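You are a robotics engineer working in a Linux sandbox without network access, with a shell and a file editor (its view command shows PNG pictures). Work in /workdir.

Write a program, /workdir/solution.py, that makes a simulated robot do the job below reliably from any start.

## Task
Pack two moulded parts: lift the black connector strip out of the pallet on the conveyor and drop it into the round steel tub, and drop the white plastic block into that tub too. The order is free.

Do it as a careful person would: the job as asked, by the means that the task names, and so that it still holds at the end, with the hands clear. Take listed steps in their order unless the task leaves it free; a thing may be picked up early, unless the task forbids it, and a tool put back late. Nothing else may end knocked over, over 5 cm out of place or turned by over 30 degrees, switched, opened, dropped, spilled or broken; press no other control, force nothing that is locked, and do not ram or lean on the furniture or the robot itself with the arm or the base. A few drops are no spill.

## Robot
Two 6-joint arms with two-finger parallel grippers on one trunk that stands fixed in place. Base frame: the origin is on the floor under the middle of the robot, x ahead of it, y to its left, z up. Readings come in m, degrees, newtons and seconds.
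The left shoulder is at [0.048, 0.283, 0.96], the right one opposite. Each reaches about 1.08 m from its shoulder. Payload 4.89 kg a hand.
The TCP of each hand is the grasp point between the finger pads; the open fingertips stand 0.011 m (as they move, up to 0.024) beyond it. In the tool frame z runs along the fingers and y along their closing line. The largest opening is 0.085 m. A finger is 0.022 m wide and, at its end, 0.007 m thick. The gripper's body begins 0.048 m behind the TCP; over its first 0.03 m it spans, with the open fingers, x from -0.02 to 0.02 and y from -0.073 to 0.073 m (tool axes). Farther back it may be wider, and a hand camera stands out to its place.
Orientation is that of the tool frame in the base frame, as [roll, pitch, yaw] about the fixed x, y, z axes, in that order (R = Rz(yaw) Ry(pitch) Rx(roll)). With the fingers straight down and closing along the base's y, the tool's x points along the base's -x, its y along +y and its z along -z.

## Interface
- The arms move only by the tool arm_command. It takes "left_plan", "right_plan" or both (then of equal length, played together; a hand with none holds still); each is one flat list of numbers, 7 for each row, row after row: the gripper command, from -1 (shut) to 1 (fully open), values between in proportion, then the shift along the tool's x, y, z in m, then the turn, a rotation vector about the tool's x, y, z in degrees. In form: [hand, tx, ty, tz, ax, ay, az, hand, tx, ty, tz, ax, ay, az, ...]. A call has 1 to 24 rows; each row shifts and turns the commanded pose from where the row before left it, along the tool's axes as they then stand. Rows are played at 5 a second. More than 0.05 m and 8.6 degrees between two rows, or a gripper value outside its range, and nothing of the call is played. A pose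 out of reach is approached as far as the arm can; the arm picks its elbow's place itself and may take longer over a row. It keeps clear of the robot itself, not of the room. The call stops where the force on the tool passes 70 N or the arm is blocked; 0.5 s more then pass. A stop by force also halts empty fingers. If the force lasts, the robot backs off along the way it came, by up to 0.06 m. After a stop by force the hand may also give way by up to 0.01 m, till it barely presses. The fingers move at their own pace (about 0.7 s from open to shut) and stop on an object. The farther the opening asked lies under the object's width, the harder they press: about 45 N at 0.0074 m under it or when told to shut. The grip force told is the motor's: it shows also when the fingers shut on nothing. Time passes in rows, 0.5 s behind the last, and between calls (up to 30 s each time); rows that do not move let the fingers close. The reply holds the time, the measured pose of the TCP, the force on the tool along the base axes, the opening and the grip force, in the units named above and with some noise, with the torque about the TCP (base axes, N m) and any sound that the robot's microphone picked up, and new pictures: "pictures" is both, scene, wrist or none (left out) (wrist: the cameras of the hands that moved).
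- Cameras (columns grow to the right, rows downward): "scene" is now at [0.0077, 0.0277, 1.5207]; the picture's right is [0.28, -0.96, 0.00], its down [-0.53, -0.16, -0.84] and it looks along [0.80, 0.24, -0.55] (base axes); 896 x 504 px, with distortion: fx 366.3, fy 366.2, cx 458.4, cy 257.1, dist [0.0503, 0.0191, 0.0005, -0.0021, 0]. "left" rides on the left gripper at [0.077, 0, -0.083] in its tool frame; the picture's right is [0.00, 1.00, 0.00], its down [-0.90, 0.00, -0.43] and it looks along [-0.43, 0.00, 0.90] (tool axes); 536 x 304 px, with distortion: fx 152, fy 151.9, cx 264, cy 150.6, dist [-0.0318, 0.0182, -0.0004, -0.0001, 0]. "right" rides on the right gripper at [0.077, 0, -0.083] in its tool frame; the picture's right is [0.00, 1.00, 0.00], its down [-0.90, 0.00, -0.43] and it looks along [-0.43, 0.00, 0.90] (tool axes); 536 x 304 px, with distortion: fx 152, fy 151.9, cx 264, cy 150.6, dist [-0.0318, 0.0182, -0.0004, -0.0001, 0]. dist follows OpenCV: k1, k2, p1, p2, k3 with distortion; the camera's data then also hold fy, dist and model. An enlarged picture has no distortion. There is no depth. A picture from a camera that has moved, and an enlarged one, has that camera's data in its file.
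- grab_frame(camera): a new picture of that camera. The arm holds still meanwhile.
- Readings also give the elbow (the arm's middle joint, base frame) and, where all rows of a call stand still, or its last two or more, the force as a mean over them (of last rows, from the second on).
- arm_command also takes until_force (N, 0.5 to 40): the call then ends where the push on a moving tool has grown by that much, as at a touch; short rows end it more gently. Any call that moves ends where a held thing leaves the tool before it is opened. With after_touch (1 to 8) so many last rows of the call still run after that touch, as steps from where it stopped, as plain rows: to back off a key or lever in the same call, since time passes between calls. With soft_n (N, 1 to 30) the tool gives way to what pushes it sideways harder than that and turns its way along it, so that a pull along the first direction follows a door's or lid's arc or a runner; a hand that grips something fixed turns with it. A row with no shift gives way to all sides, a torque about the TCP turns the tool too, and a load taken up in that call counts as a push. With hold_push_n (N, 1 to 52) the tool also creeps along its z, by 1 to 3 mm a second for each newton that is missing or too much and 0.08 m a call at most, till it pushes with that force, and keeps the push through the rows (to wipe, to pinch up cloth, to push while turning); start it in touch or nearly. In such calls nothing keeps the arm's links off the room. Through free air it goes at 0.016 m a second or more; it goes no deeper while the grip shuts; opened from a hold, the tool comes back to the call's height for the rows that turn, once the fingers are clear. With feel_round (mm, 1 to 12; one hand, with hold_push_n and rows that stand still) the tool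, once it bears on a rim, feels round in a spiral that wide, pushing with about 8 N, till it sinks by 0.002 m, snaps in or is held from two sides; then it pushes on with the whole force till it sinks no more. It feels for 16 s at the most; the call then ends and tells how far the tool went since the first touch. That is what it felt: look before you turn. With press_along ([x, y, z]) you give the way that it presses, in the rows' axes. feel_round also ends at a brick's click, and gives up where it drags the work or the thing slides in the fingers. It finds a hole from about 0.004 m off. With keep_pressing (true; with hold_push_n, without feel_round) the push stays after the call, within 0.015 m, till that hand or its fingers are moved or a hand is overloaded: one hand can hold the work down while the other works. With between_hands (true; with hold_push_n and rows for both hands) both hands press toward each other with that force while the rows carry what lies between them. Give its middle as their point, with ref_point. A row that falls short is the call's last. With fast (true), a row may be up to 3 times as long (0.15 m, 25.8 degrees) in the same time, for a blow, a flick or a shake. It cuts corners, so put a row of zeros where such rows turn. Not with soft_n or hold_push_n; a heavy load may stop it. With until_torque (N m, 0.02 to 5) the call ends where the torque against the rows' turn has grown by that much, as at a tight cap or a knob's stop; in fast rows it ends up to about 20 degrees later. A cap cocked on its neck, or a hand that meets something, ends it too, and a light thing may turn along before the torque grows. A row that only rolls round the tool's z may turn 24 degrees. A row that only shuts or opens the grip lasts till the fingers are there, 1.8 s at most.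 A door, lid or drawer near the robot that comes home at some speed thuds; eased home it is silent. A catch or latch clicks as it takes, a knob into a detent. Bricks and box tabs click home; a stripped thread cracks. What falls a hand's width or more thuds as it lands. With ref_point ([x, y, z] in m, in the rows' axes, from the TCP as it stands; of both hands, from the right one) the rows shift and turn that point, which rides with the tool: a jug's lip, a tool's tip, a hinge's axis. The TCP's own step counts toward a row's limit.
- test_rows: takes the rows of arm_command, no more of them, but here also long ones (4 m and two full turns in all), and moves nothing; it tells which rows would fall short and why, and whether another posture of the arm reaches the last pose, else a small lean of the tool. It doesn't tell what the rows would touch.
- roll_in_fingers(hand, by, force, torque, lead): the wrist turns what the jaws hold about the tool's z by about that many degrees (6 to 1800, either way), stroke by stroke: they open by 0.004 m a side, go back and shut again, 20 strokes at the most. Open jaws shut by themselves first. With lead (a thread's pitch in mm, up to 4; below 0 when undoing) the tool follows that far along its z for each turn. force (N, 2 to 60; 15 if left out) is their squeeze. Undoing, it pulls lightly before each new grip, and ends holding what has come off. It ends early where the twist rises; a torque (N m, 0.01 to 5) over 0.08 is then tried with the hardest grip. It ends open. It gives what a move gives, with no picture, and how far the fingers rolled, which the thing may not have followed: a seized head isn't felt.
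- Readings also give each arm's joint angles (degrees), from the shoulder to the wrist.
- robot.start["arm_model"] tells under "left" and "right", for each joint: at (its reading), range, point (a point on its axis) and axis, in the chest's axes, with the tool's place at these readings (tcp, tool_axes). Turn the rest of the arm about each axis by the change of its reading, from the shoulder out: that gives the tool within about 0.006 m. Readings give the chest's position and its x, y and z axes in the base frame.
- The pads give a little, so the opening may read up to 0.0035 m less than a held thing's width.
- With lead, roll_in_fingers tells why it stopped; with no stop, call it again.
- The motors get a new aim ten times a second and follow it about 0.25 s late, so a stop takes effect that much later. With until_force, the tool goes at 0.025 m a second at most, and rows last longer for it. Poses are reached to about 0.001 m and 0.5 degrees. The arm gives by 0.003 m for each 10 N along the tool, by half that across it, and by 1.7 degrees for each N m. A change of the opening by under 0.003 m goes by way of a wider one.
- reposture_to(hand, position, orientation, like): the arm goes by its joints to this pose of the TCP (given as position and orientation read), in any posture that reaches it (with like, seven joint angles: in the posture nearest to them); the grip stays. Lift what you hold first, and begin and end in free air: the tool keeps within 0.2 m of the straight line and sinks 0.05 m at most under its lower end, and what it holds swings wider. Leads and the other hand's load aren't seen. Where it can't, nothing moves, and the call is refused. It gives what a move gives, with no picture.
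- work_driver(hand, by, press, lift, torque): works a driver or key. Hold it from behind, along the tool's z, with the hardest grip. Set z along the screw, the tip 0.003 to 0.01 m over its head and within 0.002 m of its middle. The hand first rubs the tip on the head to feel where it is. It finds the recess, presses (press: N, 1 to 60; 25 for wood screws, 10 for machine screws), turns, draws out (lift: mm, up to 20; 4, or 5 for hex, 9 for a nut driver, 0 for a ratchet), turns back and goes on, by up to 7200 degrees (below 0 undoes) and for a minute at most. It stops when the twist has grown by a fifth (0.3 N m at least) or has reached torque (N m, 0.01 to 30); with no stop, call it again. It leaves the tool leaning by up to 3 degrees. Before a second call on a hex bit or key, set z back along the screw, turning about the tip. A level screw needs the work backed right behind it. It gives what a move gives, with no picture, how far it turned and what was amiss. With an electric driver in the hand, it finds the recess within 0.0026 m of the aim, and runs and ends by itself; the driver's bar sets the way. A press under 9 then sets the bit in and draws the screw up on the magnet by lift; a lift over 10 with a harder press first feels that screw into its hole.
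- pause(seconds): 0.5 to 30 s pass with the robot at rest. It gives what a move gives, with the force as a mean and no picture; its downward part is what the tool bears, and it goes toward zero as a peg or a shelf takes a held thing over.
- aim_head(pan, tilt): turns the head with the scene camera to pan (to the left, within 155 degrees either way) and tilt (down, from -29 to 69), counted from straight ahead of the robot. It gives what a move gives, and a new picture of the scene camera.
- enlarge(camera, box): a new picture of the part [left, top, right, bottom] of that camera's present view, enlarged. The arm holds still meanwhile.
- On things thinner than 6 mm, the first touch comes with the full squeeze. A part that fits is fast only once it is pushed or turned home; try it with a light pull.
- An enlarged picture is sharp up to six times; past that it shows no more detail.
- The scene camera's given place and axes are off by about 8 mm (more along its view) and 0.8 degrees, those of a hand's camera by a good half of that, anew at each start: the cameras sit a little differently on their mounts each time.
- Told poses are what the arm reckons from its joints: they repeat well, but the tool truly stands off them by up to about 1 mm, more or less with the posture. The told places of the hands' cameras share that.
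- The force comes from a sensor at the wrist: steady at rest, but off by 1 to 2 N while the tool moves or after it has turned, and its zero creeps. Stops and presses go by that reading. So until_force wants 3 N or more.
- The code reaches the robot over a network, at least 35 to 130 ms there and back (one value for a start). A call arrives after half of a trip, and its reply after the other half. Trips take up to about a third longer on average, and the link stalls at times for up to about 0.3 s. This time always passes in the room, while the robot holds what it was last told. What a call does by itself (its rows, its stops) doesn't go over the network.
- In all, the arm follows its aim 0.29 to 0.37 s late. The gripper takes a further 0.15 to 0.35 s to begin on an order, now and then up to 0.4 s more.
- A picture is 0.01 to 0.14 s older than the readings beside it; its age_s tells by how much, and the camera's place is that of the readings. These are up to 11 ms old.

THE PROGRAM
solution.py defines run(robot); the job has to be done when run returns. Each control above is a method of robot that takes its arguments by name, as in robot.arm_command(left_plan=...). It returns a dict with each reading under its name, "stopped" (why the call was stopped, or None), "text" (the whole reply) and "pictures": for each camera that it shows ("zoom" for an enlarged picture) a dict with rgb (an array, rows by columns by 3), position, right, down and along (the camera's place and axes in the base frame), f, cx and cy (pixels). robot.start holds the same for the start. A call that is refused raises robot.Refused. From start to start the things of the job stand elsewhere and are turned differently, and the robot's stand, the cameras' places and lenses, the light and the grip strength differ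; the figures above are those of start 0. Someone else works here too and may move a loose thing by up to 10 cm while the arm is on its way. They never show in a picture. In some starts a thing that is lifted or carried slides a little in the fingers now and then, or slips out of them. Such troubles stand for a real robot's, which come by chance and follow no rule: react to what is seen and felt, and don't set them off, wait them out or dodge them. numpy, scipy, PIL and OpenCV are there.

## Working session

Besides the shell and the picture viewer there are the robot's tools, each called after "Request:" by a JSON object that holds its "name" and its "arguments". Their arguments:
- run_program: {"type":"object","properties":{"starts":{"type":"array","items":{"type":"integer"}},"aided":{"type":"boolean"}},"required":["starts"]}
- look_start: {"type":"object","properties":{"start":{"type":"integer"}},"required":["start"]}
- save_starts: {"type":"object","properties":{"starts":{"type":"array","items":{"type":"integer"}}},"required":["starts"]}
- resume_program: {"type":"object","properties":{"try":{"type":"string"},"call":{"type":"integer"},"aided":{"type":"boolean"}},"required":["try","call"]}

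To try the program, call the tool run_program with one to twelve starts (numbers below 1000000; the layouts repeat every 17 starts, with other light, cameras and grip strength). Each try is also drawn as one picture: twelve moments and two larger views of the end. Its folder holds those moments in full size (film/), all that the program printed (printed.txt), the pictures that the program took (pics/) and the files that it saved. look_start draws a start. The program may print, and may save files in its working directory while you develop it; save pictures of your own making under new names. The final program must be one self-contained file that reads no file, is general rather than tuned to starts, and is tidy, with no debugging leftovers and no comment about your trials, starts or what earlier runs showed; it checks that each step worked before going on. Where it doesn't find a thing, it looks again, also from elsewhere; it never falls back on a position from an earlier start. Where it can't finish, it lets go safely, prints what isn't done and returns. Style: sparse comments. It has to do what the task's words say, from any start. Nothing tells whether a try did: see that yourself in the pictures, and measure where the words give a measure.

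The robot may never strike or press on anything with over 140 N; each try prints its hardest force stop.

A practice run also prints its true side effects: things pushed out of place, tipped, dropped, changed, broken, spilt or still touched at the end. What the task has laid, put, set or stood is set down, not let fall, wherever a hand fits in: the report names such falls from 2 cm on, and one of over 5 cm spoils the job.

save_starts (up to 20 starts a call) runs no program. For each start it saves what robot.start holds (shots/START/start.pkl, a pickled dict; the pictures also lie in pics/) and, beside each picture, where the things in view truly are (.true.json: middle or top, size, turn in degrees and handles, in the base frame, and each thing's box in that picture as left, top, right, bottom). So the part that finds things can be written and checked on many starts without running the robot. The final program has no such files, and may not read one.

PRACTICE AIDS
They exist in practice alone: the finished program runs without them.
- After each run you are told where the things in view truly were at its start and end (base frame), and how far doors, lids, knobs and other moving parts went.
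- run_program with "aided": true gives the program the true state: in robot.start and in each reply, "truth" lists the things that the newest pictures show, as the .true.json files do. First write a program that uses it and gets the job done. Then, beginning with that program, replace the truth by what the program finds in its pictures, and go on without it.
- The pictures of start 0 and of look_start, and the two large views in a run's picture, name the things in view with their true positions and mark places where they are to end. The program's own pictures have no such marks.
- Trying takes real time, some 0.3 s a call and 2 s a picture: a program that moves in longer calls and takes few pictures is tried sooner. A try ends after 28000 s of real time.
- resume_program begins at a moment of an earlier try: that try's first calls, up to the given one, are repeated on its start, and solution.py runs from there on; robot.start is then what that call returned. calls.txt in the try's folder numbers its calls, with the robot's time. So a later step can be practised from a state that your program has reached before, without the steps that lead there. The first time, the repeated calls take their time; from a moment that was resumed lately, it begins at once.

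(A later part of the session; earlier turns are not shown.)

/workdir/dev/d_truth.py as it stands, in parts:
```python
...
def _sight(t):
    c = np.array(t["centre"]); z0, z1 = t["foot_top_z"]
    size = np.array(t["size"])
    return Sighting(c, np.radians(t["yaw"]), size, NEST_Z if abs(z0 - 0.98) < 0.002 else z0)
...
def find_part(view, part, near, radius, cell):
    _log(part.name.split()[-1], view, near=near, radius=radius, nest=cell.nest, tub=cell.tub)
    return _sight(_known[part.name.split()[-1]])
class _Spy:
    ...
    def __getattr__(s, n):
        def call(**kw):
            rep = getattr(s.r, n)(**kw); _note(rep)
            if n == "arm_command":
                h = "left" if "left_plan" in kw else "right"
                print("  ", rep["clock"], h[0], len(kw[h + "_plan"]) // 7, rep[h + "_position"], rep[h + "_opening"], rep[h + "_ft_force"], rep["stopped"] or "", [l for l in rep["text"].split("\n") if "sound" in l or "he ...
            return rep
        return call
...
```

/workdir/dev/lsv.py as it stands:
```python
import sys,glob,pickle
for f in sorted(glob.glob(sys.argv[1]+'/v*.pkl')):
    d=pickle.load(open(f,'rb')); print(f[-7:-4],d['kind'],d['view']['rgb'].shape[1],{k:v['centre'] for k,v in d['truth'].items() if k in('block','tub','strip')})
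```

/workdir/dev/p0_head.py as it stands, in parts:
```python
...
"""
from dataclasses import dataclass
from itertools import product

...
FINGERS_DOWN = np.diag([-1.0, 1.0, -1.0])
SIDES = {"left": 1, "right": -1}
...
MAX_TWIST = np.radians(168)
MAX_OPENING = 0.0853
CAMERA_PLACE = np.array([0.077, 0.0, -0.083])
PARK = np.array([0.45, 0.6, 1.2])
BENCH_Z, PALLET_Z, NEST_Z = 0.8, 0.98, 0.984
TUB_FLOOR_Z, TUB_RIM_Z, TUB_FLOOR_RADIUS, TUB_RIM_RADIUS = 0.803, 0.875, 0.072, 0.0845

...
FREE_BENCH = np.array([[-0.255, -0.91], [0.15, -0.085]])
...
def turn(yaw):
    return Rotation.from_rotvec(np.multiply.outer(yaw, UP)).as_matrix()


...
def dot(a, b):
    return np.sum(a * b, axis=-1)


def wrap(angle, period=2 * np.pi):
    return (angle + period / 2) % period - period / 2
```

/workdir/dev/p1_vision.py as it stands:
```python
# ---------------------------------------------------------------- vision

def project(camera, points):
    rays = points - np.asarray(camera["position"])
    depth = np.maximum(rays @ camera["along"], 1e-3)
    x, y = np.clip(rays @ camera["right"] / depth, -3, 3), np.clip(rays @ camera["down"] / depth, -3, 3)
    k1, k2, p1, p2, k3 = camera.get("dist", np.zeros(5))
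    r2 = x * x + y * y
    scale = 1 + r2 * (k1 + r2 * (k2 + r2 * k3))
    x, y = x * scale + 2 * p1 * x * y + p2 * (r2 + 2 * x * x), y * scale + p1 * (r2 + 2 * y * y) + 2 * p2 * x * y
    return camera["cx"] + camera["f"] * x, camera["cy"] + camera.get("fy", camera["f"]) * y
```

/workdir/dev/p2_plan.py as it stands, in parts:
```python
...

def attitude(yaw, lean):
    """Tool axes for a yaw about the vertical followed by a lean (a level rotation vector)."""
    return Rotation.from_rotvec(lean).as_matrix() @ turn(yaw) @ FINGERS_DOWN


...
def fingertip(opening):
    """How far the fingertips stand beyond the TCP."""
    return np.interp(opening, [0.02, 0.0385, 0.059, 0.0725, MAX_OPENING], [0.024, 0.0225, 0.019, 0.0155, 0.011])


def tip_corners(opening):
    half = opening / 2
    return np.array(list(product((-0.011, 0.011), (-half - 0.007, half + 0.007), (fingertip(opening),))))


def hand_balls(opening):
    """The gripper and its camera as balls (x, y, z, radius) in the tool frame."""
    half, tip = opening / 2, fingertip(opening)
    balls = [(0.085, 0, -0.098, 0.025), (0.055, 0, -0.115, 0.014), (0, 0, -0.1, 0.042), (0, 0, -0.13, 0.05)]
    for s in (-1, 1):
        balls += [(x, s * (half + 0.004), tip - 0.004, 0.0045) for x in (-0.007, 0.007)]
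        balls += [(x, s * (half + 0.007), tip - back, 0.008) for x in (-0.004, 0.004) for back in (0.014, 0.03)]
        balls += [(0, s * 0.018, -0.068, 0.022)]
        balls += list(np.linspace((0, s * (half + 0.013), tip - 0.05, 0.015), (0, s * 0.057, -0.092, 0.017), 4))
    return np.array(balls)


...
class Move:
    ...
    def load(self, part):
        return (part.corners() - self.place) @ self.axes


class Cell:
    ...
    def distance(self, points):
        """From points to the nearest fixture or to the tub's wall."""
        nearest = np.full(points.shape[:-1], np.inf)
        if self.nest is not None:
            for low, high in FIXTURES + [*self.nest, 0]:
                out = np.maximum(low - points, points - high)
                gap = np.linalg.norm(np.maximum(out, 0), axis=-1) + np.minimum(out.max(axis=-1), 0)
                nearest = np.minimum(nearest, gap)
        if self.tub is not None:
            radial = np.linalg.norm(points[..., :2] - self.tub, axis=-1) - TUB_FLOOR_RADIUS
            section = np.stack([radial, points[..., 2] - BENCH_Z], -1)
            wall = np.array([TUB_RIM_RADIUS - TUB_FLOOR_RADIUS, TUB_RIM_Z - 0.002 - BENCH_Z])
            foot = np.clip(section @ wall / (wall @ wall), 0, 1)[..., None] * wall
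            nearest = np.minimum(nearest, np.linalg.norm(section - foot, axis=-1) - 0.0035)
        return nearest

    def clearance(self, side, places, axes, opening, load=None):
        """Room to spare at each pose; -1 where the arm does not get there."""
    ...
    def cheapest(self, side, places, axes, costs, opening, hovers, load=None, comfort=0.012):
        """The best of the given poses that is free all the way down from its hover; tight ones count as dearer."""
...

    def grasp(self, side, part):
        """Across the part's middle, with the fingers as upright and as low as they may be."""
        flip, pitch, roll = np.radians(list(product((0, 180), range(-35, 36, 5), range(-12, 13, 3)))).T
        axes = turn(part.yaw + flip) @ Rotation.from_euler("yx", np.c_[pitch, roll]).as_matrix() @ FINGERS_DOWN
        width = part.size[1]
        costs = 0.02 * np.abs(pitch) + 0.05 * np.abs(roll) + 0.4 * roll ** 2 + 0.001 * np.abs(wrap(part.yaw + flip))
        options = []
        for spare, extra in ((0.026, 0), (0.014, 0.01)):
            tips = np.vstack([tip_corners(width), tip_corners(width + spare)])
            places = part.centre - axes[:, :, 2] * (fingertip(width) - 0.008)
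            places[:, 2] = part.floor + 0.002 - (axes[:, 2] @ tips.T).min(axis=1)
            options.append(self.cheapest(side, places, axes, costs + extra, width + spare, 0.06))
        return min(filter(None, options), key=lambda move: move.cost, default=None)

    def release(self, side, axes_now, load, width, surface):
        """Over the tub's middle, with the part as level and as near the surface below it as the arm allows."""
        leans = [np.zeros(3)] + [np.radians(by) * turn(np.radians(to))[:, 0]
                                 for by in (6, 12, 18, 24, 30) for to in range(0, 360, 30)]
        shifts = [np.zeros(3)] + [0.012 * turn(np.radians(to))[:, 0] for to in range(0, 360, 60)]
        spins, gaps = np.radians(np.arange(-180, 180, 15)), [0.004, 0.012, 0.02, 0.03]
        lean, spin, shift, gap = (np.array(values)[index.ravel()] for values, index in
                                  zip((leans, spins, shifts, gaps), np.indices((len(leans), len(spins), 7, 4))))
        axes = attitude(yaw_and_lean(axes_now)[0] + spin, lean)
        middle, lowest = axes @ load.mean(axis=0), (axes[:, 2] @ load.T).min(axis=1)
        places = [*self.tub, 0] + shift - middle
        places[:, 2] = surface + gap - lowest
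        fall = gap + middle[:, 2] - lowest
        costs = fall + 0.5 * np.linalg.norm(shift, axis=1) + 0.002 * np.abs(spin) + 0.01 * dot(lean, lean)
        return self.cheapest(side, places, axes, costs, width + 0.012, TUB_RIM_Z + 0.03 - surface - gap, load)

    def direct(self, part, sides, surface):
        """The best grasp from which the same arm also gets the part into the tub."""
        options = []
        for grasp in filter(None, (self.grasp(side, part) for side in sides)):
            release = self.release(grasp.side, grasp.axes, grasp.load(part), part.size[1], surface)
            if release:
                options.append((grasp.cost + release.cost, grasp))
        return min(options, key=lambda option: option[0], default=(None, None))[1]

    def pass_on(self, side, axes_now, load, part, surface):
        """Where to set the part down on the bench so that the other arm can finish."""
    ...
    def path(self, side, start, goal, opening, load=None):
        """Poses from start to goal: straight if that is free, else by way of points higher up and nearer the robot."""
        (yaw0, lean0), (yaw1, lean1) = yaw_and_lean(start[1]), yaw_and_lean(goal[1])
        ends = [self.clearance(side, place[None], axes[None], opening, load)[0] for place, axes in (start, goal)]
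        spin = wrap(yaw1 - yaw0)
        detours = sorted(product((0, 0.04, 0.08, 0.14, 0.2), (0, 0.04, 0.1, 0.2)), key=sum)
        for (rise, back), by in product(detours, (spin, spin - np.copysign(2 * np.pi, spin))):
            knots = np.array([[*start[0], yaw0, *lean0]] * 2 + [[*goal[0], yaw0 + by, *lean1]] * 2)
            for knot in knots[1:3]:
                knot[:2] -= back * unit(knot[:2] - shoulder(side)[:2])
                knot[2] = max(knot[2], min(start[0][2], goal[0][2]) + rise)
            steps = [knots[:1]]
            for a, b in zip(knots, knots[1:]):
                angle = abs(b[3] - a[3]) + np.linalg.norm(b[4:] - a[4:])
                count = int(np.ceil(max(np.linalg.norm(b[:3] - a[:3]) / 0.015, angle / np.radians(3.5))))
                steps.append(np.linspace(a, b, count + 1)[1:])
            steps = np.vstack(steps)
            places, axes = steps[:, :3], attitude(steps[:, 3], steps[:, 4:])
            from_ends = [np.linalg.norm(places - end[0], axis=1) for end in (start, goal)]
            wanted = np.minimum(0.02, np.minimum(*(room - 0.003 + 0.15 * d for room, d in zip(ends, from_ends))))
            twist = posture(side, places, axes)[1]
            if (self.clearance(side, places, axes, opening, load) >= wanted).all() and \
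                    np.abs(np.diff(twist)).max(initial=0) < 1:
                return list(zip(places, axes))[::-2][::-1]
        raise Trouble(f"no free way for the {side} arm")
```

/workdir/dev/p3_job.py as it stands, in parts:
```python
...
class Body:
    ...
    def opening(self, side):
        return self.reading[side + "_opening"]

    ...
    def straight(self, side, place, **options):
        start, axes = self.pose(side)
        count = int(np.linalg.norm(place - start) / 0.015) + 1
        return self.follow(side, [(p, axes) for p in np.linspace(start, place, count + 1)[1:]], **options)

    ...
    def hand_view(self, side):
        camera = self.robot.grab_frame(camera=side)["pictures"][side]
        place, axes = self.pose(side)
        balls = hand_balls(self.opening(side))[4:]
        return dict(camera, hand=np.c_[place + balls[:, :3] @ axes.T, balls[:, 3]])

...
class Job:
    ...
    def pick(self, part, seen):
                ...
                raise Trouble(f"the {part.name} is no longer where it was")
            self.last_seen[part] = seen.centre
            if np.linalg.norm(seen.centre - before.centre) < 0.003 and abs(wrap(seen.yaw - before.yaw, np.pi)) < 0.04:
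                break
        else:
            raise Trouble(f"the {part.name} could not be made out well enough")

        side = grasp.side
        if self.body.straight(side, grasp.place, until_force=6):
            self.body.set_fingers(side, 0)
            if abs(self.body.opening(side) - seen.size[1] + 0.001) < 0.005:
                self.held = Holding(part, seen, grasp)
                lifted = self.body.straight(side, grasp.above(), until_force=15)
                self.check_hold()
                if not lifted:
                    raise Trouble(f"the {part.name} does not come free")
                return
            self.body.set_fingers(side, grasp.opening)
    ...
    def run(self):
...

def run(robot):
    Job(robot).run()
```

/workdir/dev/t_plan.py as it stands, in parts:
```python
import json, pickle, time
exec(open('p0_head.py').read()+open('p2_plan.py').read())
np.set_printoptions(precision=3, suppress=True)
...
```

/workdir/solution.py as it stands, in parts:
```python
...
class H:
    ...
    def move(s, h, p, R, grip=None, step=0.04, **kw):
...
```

Request:
{"name": "run_program", "arguments": {"starts": [2], "aided": true}}

```text
start 2: the program ran to its end; ended at 34 s after 29 calls; force stops 0; side effects: none; picture: runs/005_start2/film.png
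truly, at the start (base frame, m): connector strip middle [0.842, 0.191, 0.987], turned -180.0 degrees; steel rinse tub middle [0.72, -0.132, 0.838], turned 78.0 degrees; white nylon block middle [0.728, -0.321, 0.811], turned 76.0 degrees; workpiece pallet middle [0.85, 0.184, 0.959], turned -180.0 degrees
truly, at the end (base frame, m): connector strip middle [0.842, 0.191, 0.987], turned -180.0 degrees; steel rinse tub middle [0.72, -0.132, 0.838], turned 78.0 degrees; white nylon block middle [0.722, -0.319, 0.811], turned 70.0 degrees; workpiece pallet middle [0.85, 0.184, 0.959], turned -180.0 degrees
 -0.322  0.836] got [0.6905, -0.3218, 0.846] [179.9, 0.0, -103.6] stopped in row 5 (right hand): the force on the tool changed by as much as was asked; the commanded pose now lies on the row's line, as far along as the tool got [-3.3, 30.2, 0.0, 97.4, 127.5, 90.0, -79.6]
right want [ 0.6905 -0.3618  0.846 ] got [0.6904, -0.3607, 0.8461] [-179.9, 0.2, -104.2] None [-6.9, 29.6, 0.0, 98.5, 128.2, 89.8, -82.7]
[-0.4, 3.2, 10.4] 17.0
right want [ 0.6904 -0.3607  0.8861] got [0.6893, -0.362, 0.8811] [-179.9, 0.0, -104.2] None [-7.0, 26.7, 0.0, 96.9, 123.7, 90.0, -82.8]
NOW [([0.69, -0.361, 0.811], 76.0, 0)]
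right want [ 0.69  -0.361  0.871] got [0.6902, -0.3606, 0.8714] [160.6, -5.0, -103.0] None [-5.9, 36.8, 0.0, 78.5, 95.5, 92.3, -81.7]
NOW [([0.69, -0.361, 0.811], 76.0, 0)]
right want [ 0.6982 -0.361   0.861 ] got [0.6988, -0.3613, 0.8611] [160.5, -4.9, -103.0] None [-5.9, 38.5, 0.0, 77.1, 95.7, 92.2, -81.7]
right want [ 0.6982 -0.361   0.836 ] got [0.6981, -0.3609, 0.8506] [160.5, -4.9, -103.0] stopped in row 5 (right hand): the force on the tool changed by as much as was asked; the commanded pose now lies on the row's line, as far along as the tool got [-5.9, 39.1, 0.0, 77.9, 97.0, 92.2, -81.7]
right want [ 0.7381 -0.3609  0.8506] got [0.7375, -0.3614, 0.8413] [160.1, -4.4, -103.4] None [-5.9, 44.9, 0.0, 69.0, 93.5, 91.5, -81.4]
[-1.9, -1.2, 5.3] 24.9
right want [ 0.7375 -0.3614  0.8813] got [0.7375, -0.3611, 0.8796] [160.9, -4.9, -103.1] None [-5.6, 42.4, 0.0, 67.4, 90.2, 92.2, -81.3]
NOW [([0.718, -0.356, 0.811], 70.0, 0)]
right want [ 0.718 -0.356  0.871] got [0.7181, -0.3561, 0.8713] [-160.5, 4.7, -103.2] None [-7.0, 26.6, 0.0, 108.1, 154.6, 87.7, -82.6]
NOW [([0.718, -0.356, 0.811], 70.0, 0)]
right want [ 0.7098 -0.356   0.861 ] got [0.7101, -0.3561, 0.8608] [-160.5, 4.7, -103.2] None [-7.1, 26.8, 0.0, 109.9, 156.6, 87.6, -82.7]
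right want [ 0.7098 -0.356   0.836 ] got [0.7101, -0.3555, 0.8477] [-160.5, 4.7, -103.2] stopped in row 5 (right hand): the force on the tool changed by as much as was asked; the commanded pose now lies on the row's line, as far along as the tool got [-7.1, 28.2, 0.0, 110.2, 158.3, 87.7, -82.7]
right want [ 0.7101 -0.3155  0.8477] got [0.71, -0.3166, 0.8449] [-160.2, 4.7, -103.3] None [-3.1, 29.1, 0.0, 109.5, 158.9, 89.1, -78.8]
[-0.3, -3.4, 8.3] 33.0
right want [ 0.71   -0.3166  0.8849] got [0.7097, -0.3158, 0.8811] [-161.1, 5.1, -103.3] None [-3.2, 25.3, 0.0, 107.8, 152.6, 88.5, -78.8]
NOW [([0.722, -0.319, 0.811], 70.0, 0)]
```

```bash
cd /workdir; grep -v "^right want" runs/005_start2/printed.txt | cut -c1-200
```

```text
NOW [([0.728, -0.321, 0.811], 76.0, 0)]
[1.9, -0.3, 3.4] 9.6
NOW [([0.69, -0.322, 0.811], 76.0, 0)]
NOW [([0.69, -0.322, 0.811], 76.0, 0)]
[-0.4, 3.2, 10.4] 17.0
NOW [([0.69, -0.361, 0.811], 76.0, 0)]
NOW [([0.69, -0.361, 0.811], 76.0, 0)]
[-1.9, -1.2, 5.3] 24.9
NOW [([0.718, -0.356, 0.811], 70.0, 0)]
NOW [([0.718, -0.356, 0.811], 70.0, 0)]
[-0.3, -3.4, 8.3] 33.0
NOW [([0.722, -0.319, 0.811], 70.0, 0)]
```

```bash
cd /workdir/dev; python3 lsv.py ../runs/004_start6 | cut -c1-20 | tr '\n' ';'; cat > t1.py <<'EOF'
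import pickle
exec(open('p0_head.py').read()+open('p1_vision.py').read()+open('p2_plan.py').read())
def patch(view,c,yaw,z,res=0.00033,a=0.07,b=0.05):
    U,V=np.meshgrid(np.arange(-a,a,res),np.arange(-b,b,res),indexing='ij')
    P=np.stack([U,V,0*U],-1)@turn(np.radians(yaw)).T+[c[0],c[1],z]
    u,v=project(view,P); im=cv2.remap(np.ascontiguousarray(view['rgb'][...,::-1]),u.astype('f'),v.astype('f'),cv2.INTER_CUBIC)
    for k in np.arange(-0.06,0.061,0.01): im[int((k+a)/res),:8]=(0,255,255)
    for k in np.arange(-0.04,0.041,0.01): im[:8,int((k+b)/res)]=(0,255,255)
    return im
L=lambda r,n:pickle.load(open(f'../runs/004_start{r}/v{n:02d}.pkl','rb'))
import glob
ims=[]
for r in (0,6):
    D=[pickle.load(open(f,'rb')) for f in sorted(glob.glob(f'../runs/004_start{r}/v*.pkl'))]
    bl=[d for d in D if d['kind']=='block']; st=[d for d in D if d['kind'] in('strip','nest')]
    row=[]
    for d,n in ((bl[0],'block'),(bl[2],'block'),(bl[-1],'block'),(st[0],'strip'),(st[-2],'strip'),(st[-1],'strip')):
        t=d['truth'][n]; row.append(patch(d['view'],t['centre'],t['yaw'],t['foot_top_z'][1]))
    ims.append(np.hstack(row))
cv2.imwrite('../pics/a.png',np.vstack(ims))
EOF
python3 t1.py
```

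```text
v01 nest 896 {'strip;v02 nest 536 {'strip;v03 tub 896 {'strip';v04 tub 536 {'strip';v05 block 896 {'stri;v06 tub 536 {'strip';v07 block 536 {'stri;v08 block 536 {'stri;v09 tub 536 {'strip';v10 block 536 {'stri;v11 tub 536 {'strip';v12 block 536 {'stri;v13 block 536 {'stri;v14 tub 536 {'strip';v15 tub 536 {'strip';v16 block 536 {'stri;v17 tub 536 {'strip';v18 strip 536 {'stri;v19 strip 536 {'stri;v20 tub 536 {'strip';v21 tub 536 {'strip';v22 strip 536 {'stri;
```

View /workdir/pics/a.png

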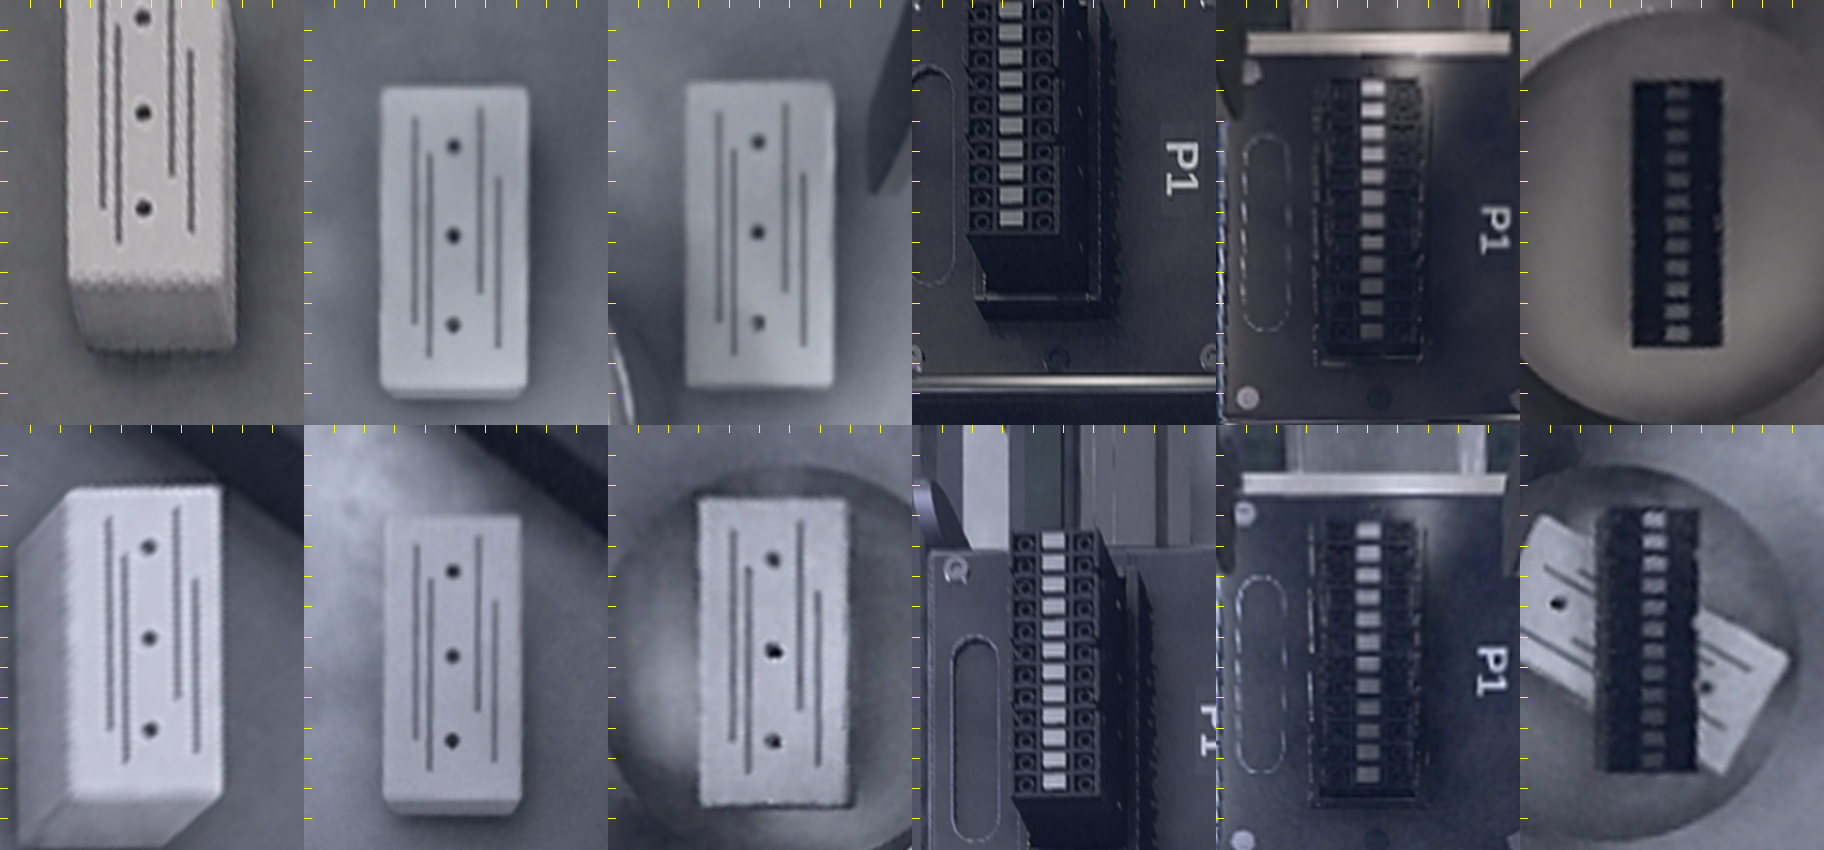

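```bash
cd /workdir/dev; cat > t1.py <<'EOF'
import pickle
exec(open('p0_head.py').read()+open('p1_vision.py').read()+open('p2_plan.py').read())
ims=[]
for i,h in ((0,'left'),(0,'right'),(4,'left'),(5,'right')):
    s=pickle.load(open(f'../shots/{i}/start.pkl','rb')); c=s['pictures'][h]
    p=np.array(s[h+'_position']); R=Rotation.from_euler('xyz',s[h+'_orientation'],degrees=True).as_matrix(); w=s[h+'_opening']
    print((c['position']-p)@R)
    k=4; im=cv2.resize(np.ascontiguousarray(c['rgb'][155:245,160:380,::-1]),None,fx=k,fy=k,interpolation=cv2.INTER_CUBIC)
    im=(255*(im/255.)**0.6).astype(np.uint8)
    for sg in (-1,1):
        P=np.array(list(product((-.011,.011),(sg*w/2,sg*(w/2+.007)),(fingertip(w),fingertip(w)-.0375))))
        u,v=project(c,p+P@R.T)
        for a,b in zip(u,v): cv2.circle(im,(int((a-160+.5)*k),int((b-155+.5)*k)),2,(0,0,255),-1)
    ims.append(im)
cv2.imwrite('../pics/a.png',np.vstack([np.hstack(ims[:2]),np.hstack(ims[2:])]))
EOF
python3 t1.py
```

```text
[ 0.0778  0.0005 -0.0845]
[ 0.0775 -0.0004 -0.0833]
[ 7.74004057e-02  1.77796951e-05 -8.43001594e-02]
[ 0.0771  0.0003 -0.0828]
```

View /workdir/pics/a.png

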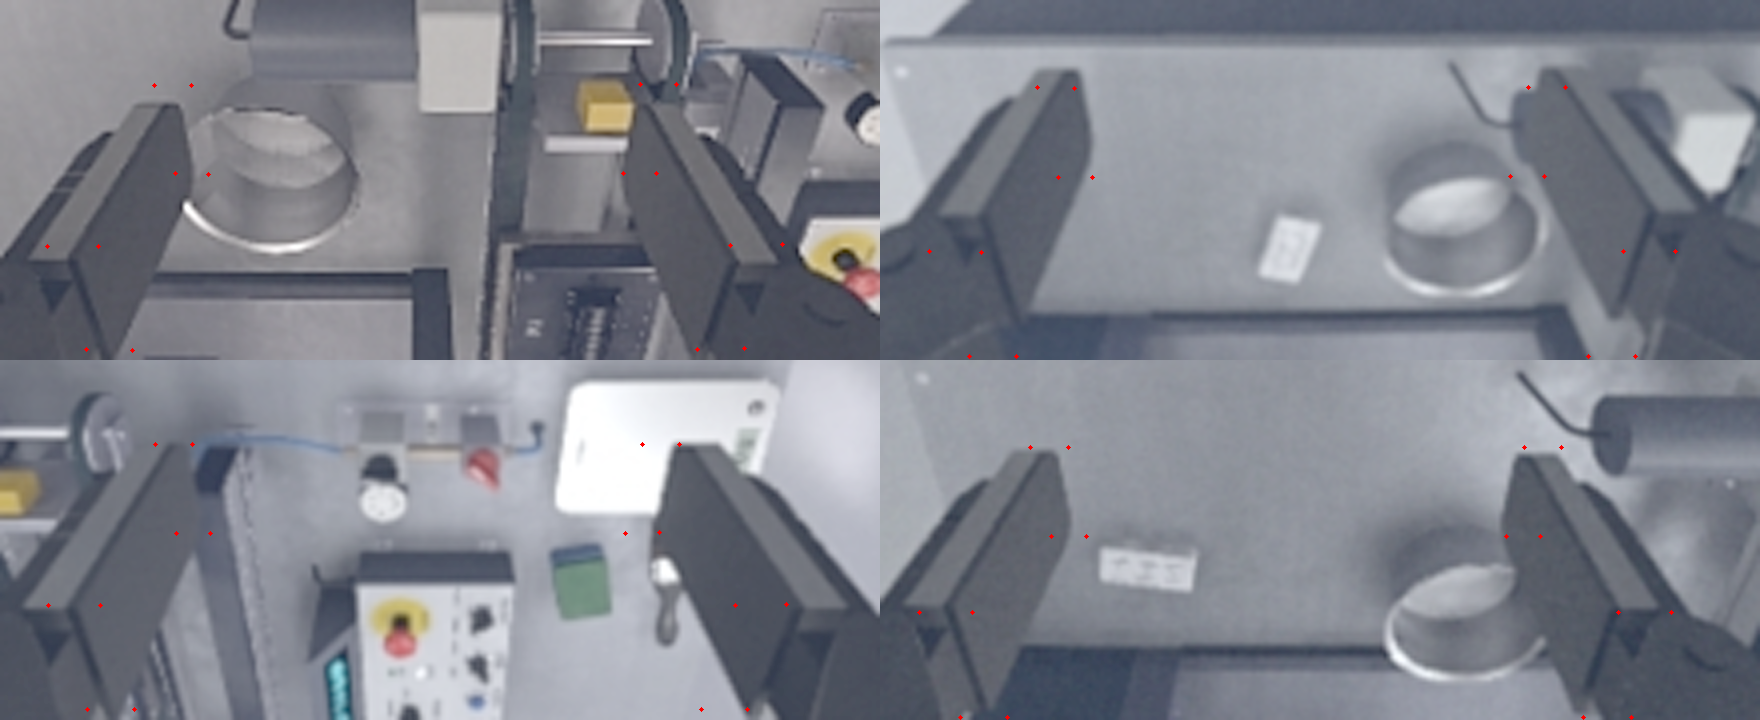

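```bash
cd /workdir/dev; python3 - <<'EOF'
s=open('p2_plan.py').read()
s=s.replace('''        balls += [(x, s * (half + 0.004), tip - 0.004, 0.0045) for x in (-0.007, 0.007)]
        balls += [(x, s * (half + 0.007), tip - back, 0.008) for x in (-0.004, 0.004) for back in (0.014, 0.03)]
        balls += [(0, s * 0.018, -0.068, 0.022)]
        balls += list(np.linspace((0, s * (half + 0.013), tip - 0.05, 0.015), (0, s * 0.057, -0.092, 0.017), 4))
    return np.array(balls)''','''        balls.append((0, s * 0.018, -0.068, 0.022))
        for x in (-0.007, 0.007):
            pad, joint = (x, s * (half + 0.004), tip - 0.004, 0.0045), (x, s * (half + 0.021), tip - 0.046, 0.01)
            balls += [*np.linspace(pad, joint, 5), *np.linspace(joint, (x, s * 0.061, -0.092, 0.012), 5)[1:]]
    return np.array(balls)''')
s=s.replace("axis=-1) - 0.0035)","axis=-1) - 0.005)")
a=s.index("    def grasp(self"); b=s.index("    def release(self")
s=s[:a]+'''    def grasp(self, side, part):
        """Across the part, as near its middle, as upright and as low as there is room for."""
        flip, pitch, roll, along = np.array(list(product(
            (0, np.pi), np.radians(range(-35, 36, 5)), np.radians(range(-12, 13, 3)), (0, -0.14, 0.14, -0.28, 0.28)))).T
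        axes = turn(part.yaw + flip) @ Rotation.from_euler("yx", np.c_[pitch, roll]).as_matrix() @ FINGERS_DOWN
        length, width = part.size[:2]
        middles = part.centre + np.outer(along * length, turn(part.yaw)[:, 0])
        costs = (0.02 * np.abs(pitch) + 0.05 * np.abs(roll) + 0.4 * roll ** 2 + 0.05 * np.abs(along)
                 + 0.001 * np.abs(wrap(part.yaw + flip)))
        options = []
        for spare, extra in ((0.026, 0), (0.014, 0.008)):
            tips = np.vstack([tip_corners(width), tip_corners(width + spare)])
            places = middles - axes[:, :, 2] * (fingertip(width) - 0.008)
            places[:, 2] = part.floor + 0.002 - (axes[:, 2] @ tips.T).min(axis=1)
            options.append(self.cheapest(side, places, axes, costs + extra, width + spare, 0.06))
        return min(filter(None, options), key=lambda move: move.cost, default=None)

    def room_on_bench(self, part):
        corners = part.corners()
        outline = ((corners[:, None] + corners[None]) / 2).reshape(-1, 3)
        low = FREE_BENCH[0] + self.nest
        return min(self.distance(outline).min(), (outline[:, :2] - low).min())

    def slide(self, part):
        """A press on the part's top, and the shift that draws it out to where a hand gets around it."""
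        def shifted(shift):
            return replace(part, centre=part.centre + shift)

        room_now = self.room_on_bench(part)
        shifts = [by * turn(np.radians(to))[:, 0] for by in (0.03, 0.055, 0.08) for to in range(0, 360, 30)]
        shifts = [s for s in shifts if all(self.room_on_bench(shifted(s * share)) > min(room_now, 0.01) - 0.003
                                           for share in (0.25, 0.5, 0.75, 1))]
        shifts.sort(key=lambda s: 0.3 * np.linalg.norm(s) - min(self.room_on_bench(shifted(s)), 0.06))
        yaw, lean = (np.array(values) for values in zip(*product(np.radians(range(0, 360, 15)), LEANS)))
        axes = attitude(yaw, lean)
        tips = axes @ tip_corners(PRESS_OPENING).T
        lowest = np.exp((tips[:, 2].min(axis=1, keepdims=True) - tips[:, 2]) / 0.002)
        places = part.centre - dot(tips, lowest[:, None]) / lowest.sum(axis=1, keepdims=True)
        places[:, 2] = part.centre[2] + part.size[2] / 2 - tips[:, 2].min(axis=1)
        for shift in shifts:
            if any(self.grasp(side, shifted(shift)) for side in SIDES):
                options = []
                for side in SIDES:
                    free = np.all([self.clearance(side, places + share * shift, axes, PRESS_OPENING) >= 0
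                                   for share in (0.5, 1)], axis=0)
                    costs = 0.1 * np.linalg.norm(lean[free], axis=1) + 0.001 * np.abs(wrap(yaw[free]))
                    options.append(self.cheapest(side, places[free], axes[free], costs, PRESS_OPENING, 0.05))
                if any(options):
                    return min(filter(None, options), key=lambda move: move.cost), shift
        return None, None

'''+s[b:]
s=s.replace('''        leans = [np.zeros(3)] + [np.radians(by) * turn(np.radians(to))[:, 0]
                                 for by in (6, 12, 18, 24, 30) for to in range(0, 360, 30)]
''','')
s=s.replace("zip((leans, spins, shifts, gaps), np.indices((len(leans), len(spins), 7, 4))))","zip((LEANS, spins, shifts, gaps), np.indices((len(LEANS), len(spins), 7, 4))))")
s=s.replace('''def attitude(yaw, lean):''','''LEANS = [np.zeros(3)] + [np.radians(by) * turn(np.radians(to))[:, 0]
                         for by in (6, 12, 18, 24, 30) for to in range(0, 360, 30)]


def attitude(yaw, lean):''')
s=s.replace("for (rise, back), by in product(detours, (spin, spin - np.copysign(2 * np.pi, spin))):","for comfort, (rise, back), by in product((0.02, 0), detours, (spin, spin - np.copysign(2 * np.pi, spin))):")
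s=s.replace("wanted = np.minimum(0.02, np.minimum(*(room - 0.003 + 0.15 * d for room, d in zip(ends, from_ends))))","wanted = np.minimum(comfort, np.minimum(*(room - 0.003 + 0.1 * d for room, d in zip(ends, from_ends))))")
open('p2_plan.py','w').write(s)
s=open('p0_head.py').read()
s=s.replace("import dataclass\n","import dataclass, replace\n").replace("MAX_OPENING = 0.0853\n","MAX_OPENING, PRESS_OPENING = 0.0853, 0.012\n").replace("0.803, 0.875, 0.072, 0.0845","0.803, 0.875, 0.073, 0.085")
open('p0_head.py','w').write(s)

s=open('p3_job.py').read()
s=s.replace('''        return dict(camera, hand=np.c_[place + balls[:, :3] @ axes.T, balls[:, 3]])''','''        return dict(camera, hand=np.c_[place + balls[:, :3] @ axes.T, balls[:, 3]], tool=(place, axes), opening=self.opening(side), side=side)''')
s=s.replace('''        if self.body.straight(side, grasp.place, until_force=6):
''','''        if self.body.straight(side, grasp.place, until_force=6) and find_part(self.body.hand_view(side), part, seen.centre, 0.01, self.cell):
''')
open('p3_job.py','w').write(s)
s=open('d_truth.py').read()
s=s.replace('''rep[h + "_opening"], rep[h + "_ft_force"], rep["stopped"] or "", [l for l in rep["text"].split("\\n") if "sound" in l or "heard" in l])''','''rep[h + "_opening"], rep[h + "_ft_force"], (rep["stopped"] or "")[:150], [l for l in rep["text"].split("\\n") if "sound" in l or "heard" in l] or "")
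            elif rep.get("truth"):
                print("      ", n, [(t["name"][-5:], t["centre"], t["yaw"], t["tilt"]) for t in rep["truth"] if t["name"][-3:] in ("ock", "rip", "tub")])''')
s=s.replace('''def run(robot):
    Job(_Spy(robot)).run()''','''def run(robot):
    import sys, io
    sys.stdout = open("log.txt", "w")
    try:
        Job(_Spy(robot)).run()
    finally:
        sys.stdout.flush()''')
open('d_truth.py','w').write(s)
EOF
cat p0_head.py p1_vision.py p2_plan.py p3_job.py d_truth.py > ../solution.py; python3 t_plan.py | tail -n +5 | cut -c1-110
```

```text
[25.467] [ 0.082 -0.409  1.384] [0.079, -0.403, 1.3839] [25.4, 3.4, 0.0, 81.0, 84.4, 90.0, 25.4]
1 l z=0.825 yaw=-40 lean=20 ty=0 c=0.008 -> l z=0.835 yaw=-55 lean=18 ty=-2 c=0.029 | l z=1.009 yaw=0 lean=0 t
2 r z=0.823 yaw=76 lean=0 ty=0 c=0.001 -> r z=0.830 yaw=106 lean=0 ty=0 c=0.024 | l z=1.009 yaw=0 lean=0 ty=0 
3 l z=0.823 yaw=-89 lean=0 ty=0 c=0.002 -> l z=0.840 yaw=-29 lean=12 ty=-0 c=0.032 | l z=1.009 yaw=0 lean=0 ty
4 r z=0.823 yaw=77 lean=0 ty=0 c=0.001 -> r z=0.830 yaw=77 lean=0 ty=0 c=0.023 | l z=1.009 yaw=0 lean=0 ty=0 c
5 r z=0.823 yaw=80 lean=0 ty=0 c=0.001 -> r z=0.849 yaw=35 lean=24 ty=-2 c=0.047 | l z=1.009 yaw=0 lean=0 ty=0
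6 RELAY r z=0.824 yaw=37 lean=10 ty=0 c=0.004 -> r z=0.824 yaw=180 lean=10 ty=0 c=0.005[0.718 0.011 0.811] | l
7 RELAY r z=0.823 yaw=51 lean=0 ty=0 c=0.001 -> r z=0.823 yaw=-0 lean=0 ty=0 c=0.013[ 0.718 -0.039  0.811] | l
8 r z=0.823 yaw=9 lean=0 ty=0 c=0.000 -> r z=0.830 yaw=9 lean=0 ty=0 c=0.023 | l z=1.009 yaw=0 lean=0 ty=0 c=0
9 r z=0.827 yaw=-79 lean=9 ty=9 c=0.022 -> r z=0.857 yaw=-124 lean=24 ty=-2 c=0.048 | l z=1.009 yaw=0 lean=0 t
10 l z=0.823 yaw=70 lean=0 ty=0 c=0.001 -> l z=0.830 yaw=70 lean=0 ty=0 c=0.023 | l z=1.009 yaw=0 lean=0 ty=0 
11 r z=0.823 yaw=61 lean=0 ty=0 c=0.001 -> r z=0.830 yaw=136 lean=0 ty=0 c=0.026 | l z=1.010 yaw=0 lean=5 ty=0
12 r z=0.823 yaw=-1 lean=0 ty=0 c=0.000 -> r z=0.844 yaw=29 lean=18 ty=0 c=0.037 | l z=1.009 yaw=0 lean=0 ty=0
13 l z=0.825 yaw=-22 lean=15 ty=0 c=0.006 -> l z=0.835 yaw=-22 lean=12 ty=-2 c=0.026 | l z=1.009 yaw=0 lean=0 
14 l z=0.824 yaw=-55 lean=10 ty=0 c=0.004 -> l z=0.833 yaw=-55 lean=12 ty=-1 c=0.025 | l z=1.009 yaw=0 lean=0 
15 r z=0.823 yaw=-36 lean=0 ty=0 c=0.001 -> r z=0.830 yaw=-36 lean=0 ty=0 c=0.023 | l z=1.009 yaw=0 lean=0 ty=
16 r z=0.823 yaw=-69 lean=0 ty=0 c=0.001 -> r z=0.830 yaw=-69 lean=0 ty=0 c=0.023 | l z=1.010 yaw=0 lean=5 ty=
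```

Request:
{"name": "run_program", "arguments": {"starts": [0,1,2,3,4,5,7,8], "aided": true}}

```text
start 0: the program ran to its end; ended at 124 s after 61 calls; force stops 0; side effects: none; picture: runs/006_start0/film.png
truly, at the start (base frame, m): connector strip middle [0.893, 0.391, 0.987], turned -180.0 degrees; steel rinse tub middle [0.84, 0.108, 0.838], turned 173.0 degrees; white nylon block middle [0.914, -0.08, 0.811], turned 164.0 degrees
truly, at the end (base frame, m): connector strip middle [0.839, 0.108, 0.833], turned -180.0 degrees; steel rinse tub middle [0.84, 0.108, 0.838], turned 173.0 degrees; white nylon block middle [0.84, 0.109, 0.815], turned -156.0 degrees; pressure knob middle [0.725, 0.685, 0.878], turned to 120.0 degrees (shut 0.0, open 240.0)
truly, parts that move: pressure knob turns from 0 (shut) to 240 (open) degrees: 120 at the start, 120 to 120 on the way, 120 at the end; emergency stop slides from 0 (shut) to 8 (open) mm: 0 at the start, 0 to 0 on the way, 0 at the end; right end switch plunger slides from 0 (shut) to 4 (open) mm: -0 at the start, -0 to -0 on the way, -0 at the end; speed dial turns from 0 (shut) to 180 (open) degrees: 90 at the start, 90 to 90 on the way, 90 at the end; index pin switch turns from 0 (shut) to 90 (open) degrees: 0 at the start, 0 to 0 on the way, 0 at the end; belt direction switch turns from 0 (shut) to 90 (open) degrees: 90 at the start, 90 to 90 on the way, 90 at the end; air valve turns from 0 (shut) to 90 (open) degrees: 90 at the start, 90 to 90 on the way, 90 at the end; gauge needle turns from 0 (shut) to 270 (open) degrees: 135 at the start, 135 to 135 on the way, 135 at the end

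start 1: the program ran to its end; ended at 104 s after 49 calls; force stops 0; side effects: none; picture: runs/006_start1/film.png
truly, at the start (base frame, m): connector strip middle [0.893, 0.391, 0.987], turned -180.0 degrees; steel rinse tub middle [0.862, 0.157, 0.838], turned -19.0 degrees; white nylon block middle [0.871, -0.117, 0.811], turned 140.0 degrees
truly, at the end (base frame, m): connector strip middle [0.862, 0.157, 0.833], turned 180.0 degrees; steel rinse tub middle [0.862, 0.157, 0.838], turned -19.0 degrees; white nylon block middle [0.862, 0.158, 0.815], turned 125.0 degrees; pressure knob middle [0.725, 0.685, 0.878], turned to 120.0 degrees (shut 0.0, open 240.0)
truly, parts that move: pressure knob turns from 0 (shut) to 240 (open) degrees: 120 at the start, 120 to 120 on the way, 120 at the end; emergency stop slides from 0 (shut) to 8 (open) mm: 0 at the start, 0 to 0 on the way, 0 at the end; speed dial turns from 0 (shut) to 180 (open) degrees: 90 at the start, 90 to 90 on the way, 90 at the end; index pin switch turns from 0 (shut) to 90 (open) degrees: 0 at the start, 0 to 0 on the way, 0 at the end; belt direction switch turns from 0 (shut) to 90 (open) degrees: 90 at the start, 90 to 90 on the way, 90 at the end; air valve turns from 0 (shut) to 90 (open) degrees: 90 at the start, 90 to 90 on the way, 90 at the end; gauge needle turns from 0 (shut) to 270 (open) degrees: 135 at the start, 135 to 135 on the way, 135 at the end

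start 2: the program ran to its end; ended at 108 s after 51 calls; force stops 0; side effects: none; picture: runs/006_start2/film.png
truly, at the start (base frame, m): connector strip middle [0.842, 0.191, 0.987], turned -180.0 degrees; steel rinse tub middle [0.72, -0.132, 0.838], turned 78.0 degrees; white nylon block middle [0.728, -0.321, 0.811], turned 76.0 degrees; workpiece pallet middle [0.85, 0.184, 0.959], turned -180.0 degrees
truly, at the end (base frame, m): connector strip middle [0.72, -0.132, 0.833], turned -165.0 degrees; steel rinse tub middle [0.72, -0.132, 0.838], turned 78.0 degrees; white nylon block middle [0.72, -0.132, 0.815], turned 101.0 degrees; air valve middle [0.675, 0.585, 0.874], turned to 90.0 degrees (shut 0.0, open 90.0); pressure knob middle [0.675, 0.486, 0.878], turned to 120.0 degrees (shut 0.0, open 240.0)
truly, parts that move: air valve turns from 0 (shut) to 90 (open) degrees: 90 at the start, 90 to 90 on the way, 90 at the end; pressure knob turns from 0 (shut) to 240 (open) degrees: 120 at the start, 120 to 120 on the way, 120 at the end; emergency stop slides from 0 (shut) to 8 (open) mm: 0 at the start, 0 to 0 on the way, 0 at the end; right end switch plunger slides from 0 (shut) to 4 (open) mm: -0 at the start, -0 to -0 on the way, -0 at the end; speed dial turns from 0 (shut) to 180 (open) degrees: 90 at the start, 90 to 90 on the way, 90 at the end; index pin switch turns from 0 (shut) to 90 (open) degrees: 0 at the start, 0 to 0 on the way, 0 at the end; belt direction switch turns from 0 (shut) to 90 (open) degrees: 90 at the start, 90 to 90 on the way, 90 at the end; gauge needle turns from 0 (shut) to 270 (open) degrees: 135 at the start, 135 to 135 on the way, 135 at the end

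start 3: the program ran to its end; ended at 125 s after 60 calls; force stops 0; side effects: none; picture: runs/006_start3/film.png
truly, at the start (base frame, m): connector strip middle [0.893, 0.341, 0.987], turned -180.0 degrees; steel rinse tub middle [0.907, 0.01, 0.838], turned 118.0 degrees; white nylon block middle [0.673, -0.148, 0.811], turned 91.0 degrees
truly, at the end (base frame, m): connector strip middle [0.906, 0.01, 0.833], turned -120.0 degrees; steel rinse tub middle [0.907, 0.01, 0.838], turned 118.0 degrees; white nylon block middle [0.908, 0.009, 0.815], turned 153.0 degrees; pressure knob middle [0.725, 0.635, 0.878], turned to 120.0 degrees (shut 0.0, open 240.0); air valve middle [0.725, 0.735, 0.874], turned to 90.0 degrees (shut 0.0, open 90.0)
truly, parts that move: pressure knob turns from 0 (shut) to 240 (open) degrees: 120 at the start, 120 to 120 on the way, 120 at the end; air valve turns from 0 (shut) to 90 (open) degrees: 90 at the start, 90 to 90 on the way, 90 at the end; emergency stop slides from 0 (shut) to 8 (open) mm: 0 at the start, 0 to 0 on the way, 0 at the end; speed dial turns from 0 (shut) to 180 (open) degrees: 90 at the start, 90 to 90 on the way, 90 at the end; index pin switch turns from 0 (shut) to 90 (open) degrees: 0 at the start, 0 to 0 on the way, 0 at the end; belt direction switch turns from 0 (shut) to 90 (open) degrees: 90 at the start, 90 to 90 on the way, 90 at the end; gauge needle turns from 0 (shut) to 270 (open) degrees: 135 at the start, 135 to 135 on the way, 135 at the end

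start 4: the program ran to its end; ended at 107 s after 50 calls; force stops 0; side effects: none; picture: runs/006_start4/film.png
truly, at the start (base frame, m): connector strip middle [0.843, 0.291, 0.987], turned -180.0 degrees; steel rinse tub middle [0.745, 0.036, 0.838], turned -38.0 degrees; white nylon block middle [0.886, -0.287, 0.811], turned 77.0 degrees
truly, at the end (base frame, m): connector strip middle [0.745, 0.036, 0.833], turned -120.0 degrees; steel rinse tub middle [0.745, 0.036, 0.838], turned -38.0 degrees; white nylon block middle [0.745, 0.035, 0.815], turned 77.0 degrees; pressure knob middle [0.675, 0.585, 0.878], turned to 120.0 degrees (shut 0.0, open 240.0); air valve middle [0.675, 0.685, 0.874], turned to 90.0 degrees (shut 0.0, open 90.0)
truly, parts that move: pressure knob turns from 0 (shut) to 240 (open) degrees: 120 at the start, 120 to 120 on the way, 120 at the end; air valve turns from 0 (shut) to 90 (open) degrees: 90 at the start, 90 to 90 on the way, 90 at the end; emergency stop slides from 0 (shut) to 8 (open) mm: 0 at the start, 0 to 0 on the way, 0 at the end; speed dial turns from 0 (shut) to 180 (open) degrees: 90 at the start, 90 to 90 on the way, 90 at the end; right end switch plunger slides from 0 (shut) to 4 (open) mm: -0 at the start, -0 to -0 on the way, -0 at the end; index pin switch turns from 0 (shut) to 90 (open) degrees: 0 at the start, 0 to 0 on the way, 0 at the end; belt direction switch turns from 0 (shut) to 90 (open) degrees: 90 at the start, 90 to 90 on the way, 90 at the end; gauge needle turns from 0 (shut) to 270 (open) degrees: 135 at the start, 135 to 135 on the way, 135 at the end

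start 5: the program ran to its end; ended at 111 s after 52 calls; force stops 0; side effects: none; picture: runs/006_start5/film.png
truly, at the start (base frame, m): connector strip middle [0.893, 0.391, 0.987], turned -180.0 degrees; steel rinse tub middle [0.927, 0.06, 0.838], turned 112.0 degrees; white nylon block middle [0.901, -0.29, 0.811], turned -100.0 degrees
truly, at the end (base frame, m): connector strip middle [0.925, 0.06, 0.833], turned -120.0 degrees; steel rinse tub middle [0.927, 0.06, 0.838], turned 112.0 degrees; white nylon block middle [0.931, 0.063, 0.815], turned -144.0 degrees; pressure knob middle [0.725, 0.685, 0.878], turned to 120.0 degrees (shut 0.0, open 240.0)
truly, parts that move: pressure knob turns from 0 (shut) to 240 (open) degrees: 120 at the start, 120 to 120 on the way, 120 at the end; emergency stop slides from 0 (shut) to 8 (open) mm: 0 at the start, 0 to 0 on the way, 0 at the end; speed dial turns from 0 (shut) to 180 (open) degrees: 90 at the start, 90 to 90 on the way, 90 at the end; index pin switch turns from 0 (shut) to 90 (open) degrees: 0 at the start, 0 to 0 on the way, 0 at the end; belt direction switch turns from 0 (shut) to 90 (open) degrees: 90 at the start, 90 to 90 on the way, 90 at the end; air valve turns from 0 (shut) to 90 (open) degrees: 90 at the start, 90 to 90 on the way, 90 at the end; gauge needle turns from 0 (shut) to 270 (open) degrees: 135 at the start, 135 to 135 on the way, 135 at the end

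start 7: the program ran to its end; ended at 142 s after 66 calls; force stops 0; side effects: none; picture: runs/006_start7/film.png
truly, at the start (base frame, m): connector strip middle [0.893, 0.341, 0.987], turned -180.0 degrees; steel rinse tub middle [0.912, 0.173, 0.838], turned -104.0 degrees; white nylon block middle [0.845, -0.239, 0.811], turned -129.0 degrees
truly, at the end (base frame, m): connector strip middle [0.912, 0.174, 0.833], turned -150.0 degrees; steel rinse tub middle [0.912, 0.173, 0.838], turned -104.0 degrees; white nylon block middle [0.913, 0.175, 0.815], turned 31.0 degrees; pressure knob middle [0.725, 0.635, 0.878], turned to 120.0 degrees (shut 0.0, open 240.0); air valve middle [0.725, 0.735, 0.874], turned to 90.0 degrees (shut 0.0, open 90.0)
truly, parts that move: pressure knob turns from 0 (shut) to 240 (open) degrees: 120 at the start, 120 to 120 on the way, 120 at the end; air valve turns from 0 (shut) to 90 (open) degrees: 90 at the start, 90 to 90 on the way, 90 at the end; emergency stop slides from 0 (shut) to 8 (open) mm: 0 at the start, 0 to 0 on the way, 0 at the end; speed dial turns from 0 (shut) to 180 (open) degrees: 90 at the start, 90 to 90 on the way, 90 at the end; index pin switch turns from 0 (shut) to 90 (open) degrees: 0 at the start, 0 to 0 on the way, 0 at the end; belt direction switch turns from 0 (shut) to 90 (open) degrees: 90 at the start, 90 to 90 on the way, 90 at the end; gauge needle turns from 0 (shut) to 270 (open) degrees: 135 at the start, 135 to 135 on the way, 135 at the end

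start 8: the program ran to its end; ended at 103 s after 49 calls; force stops 0; side effects: none; picture: runs/006_start8/film.png
truly, at the start (base frame, m): connector strip middle [0.843, 0.391, 0.987], turned -180.0 degrees; steel rinse tub middle [0.69, -0.197, 0.838], turned -141.0 degrees; white nylon block middle [0.759, -0.428, 0.811], turned -171.0 degrees
truly, at the end (base frame, m): connector strip middle [0.69, -0.196, 0.833], turned 180.0 degrees; steel rinse tub middle [0.69, -0.197, 0.838], turned -141.0 degrees; white nylon block middle [0.692, -0.197, 0.815], turned -171.0 degrees; pressure knob middle [0.675, 0.685, 0.878], turned to 120.0 degrees (shut 0.0, open 240.0); air valve middle [0.675, 0.785, 0.874], turned to 90.0 degrees (shut 0.0, open 90.0)
truly, parts that move: pressure knob turns from 0 (shut) to 240 (open) degrees: 120 at the start, 120 to 120 on the way, 120 at the end; air valve turns from 0 (shut) to 90 (open) degrees: 90 at the start, 90 to 90 on the way, 90 at the end; emergency stop slides from 0 (shut) to 8 (open) mm: 0 at the start, 0 to 0 on the way, 0 at the end; speed dial turns from 0 (shut) to 180 (open) degrees: 90 at the start, 90 to 90 on the way, 90 at the end; gauge needle turns from 0 (shut) to 270 (open) degrees: 135 at the start, 135 to 135 on the way, 135 at the end; index pin switch turns from 0 (shut) to 90 (open) degrees: 0 at the start, 0 to 0 on the way, 0 at the end; belt direction switch turns from 0 (shut) to 90 (open) degrees: 90 at the start, 90 to 90 on the way, 90 at the end
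```

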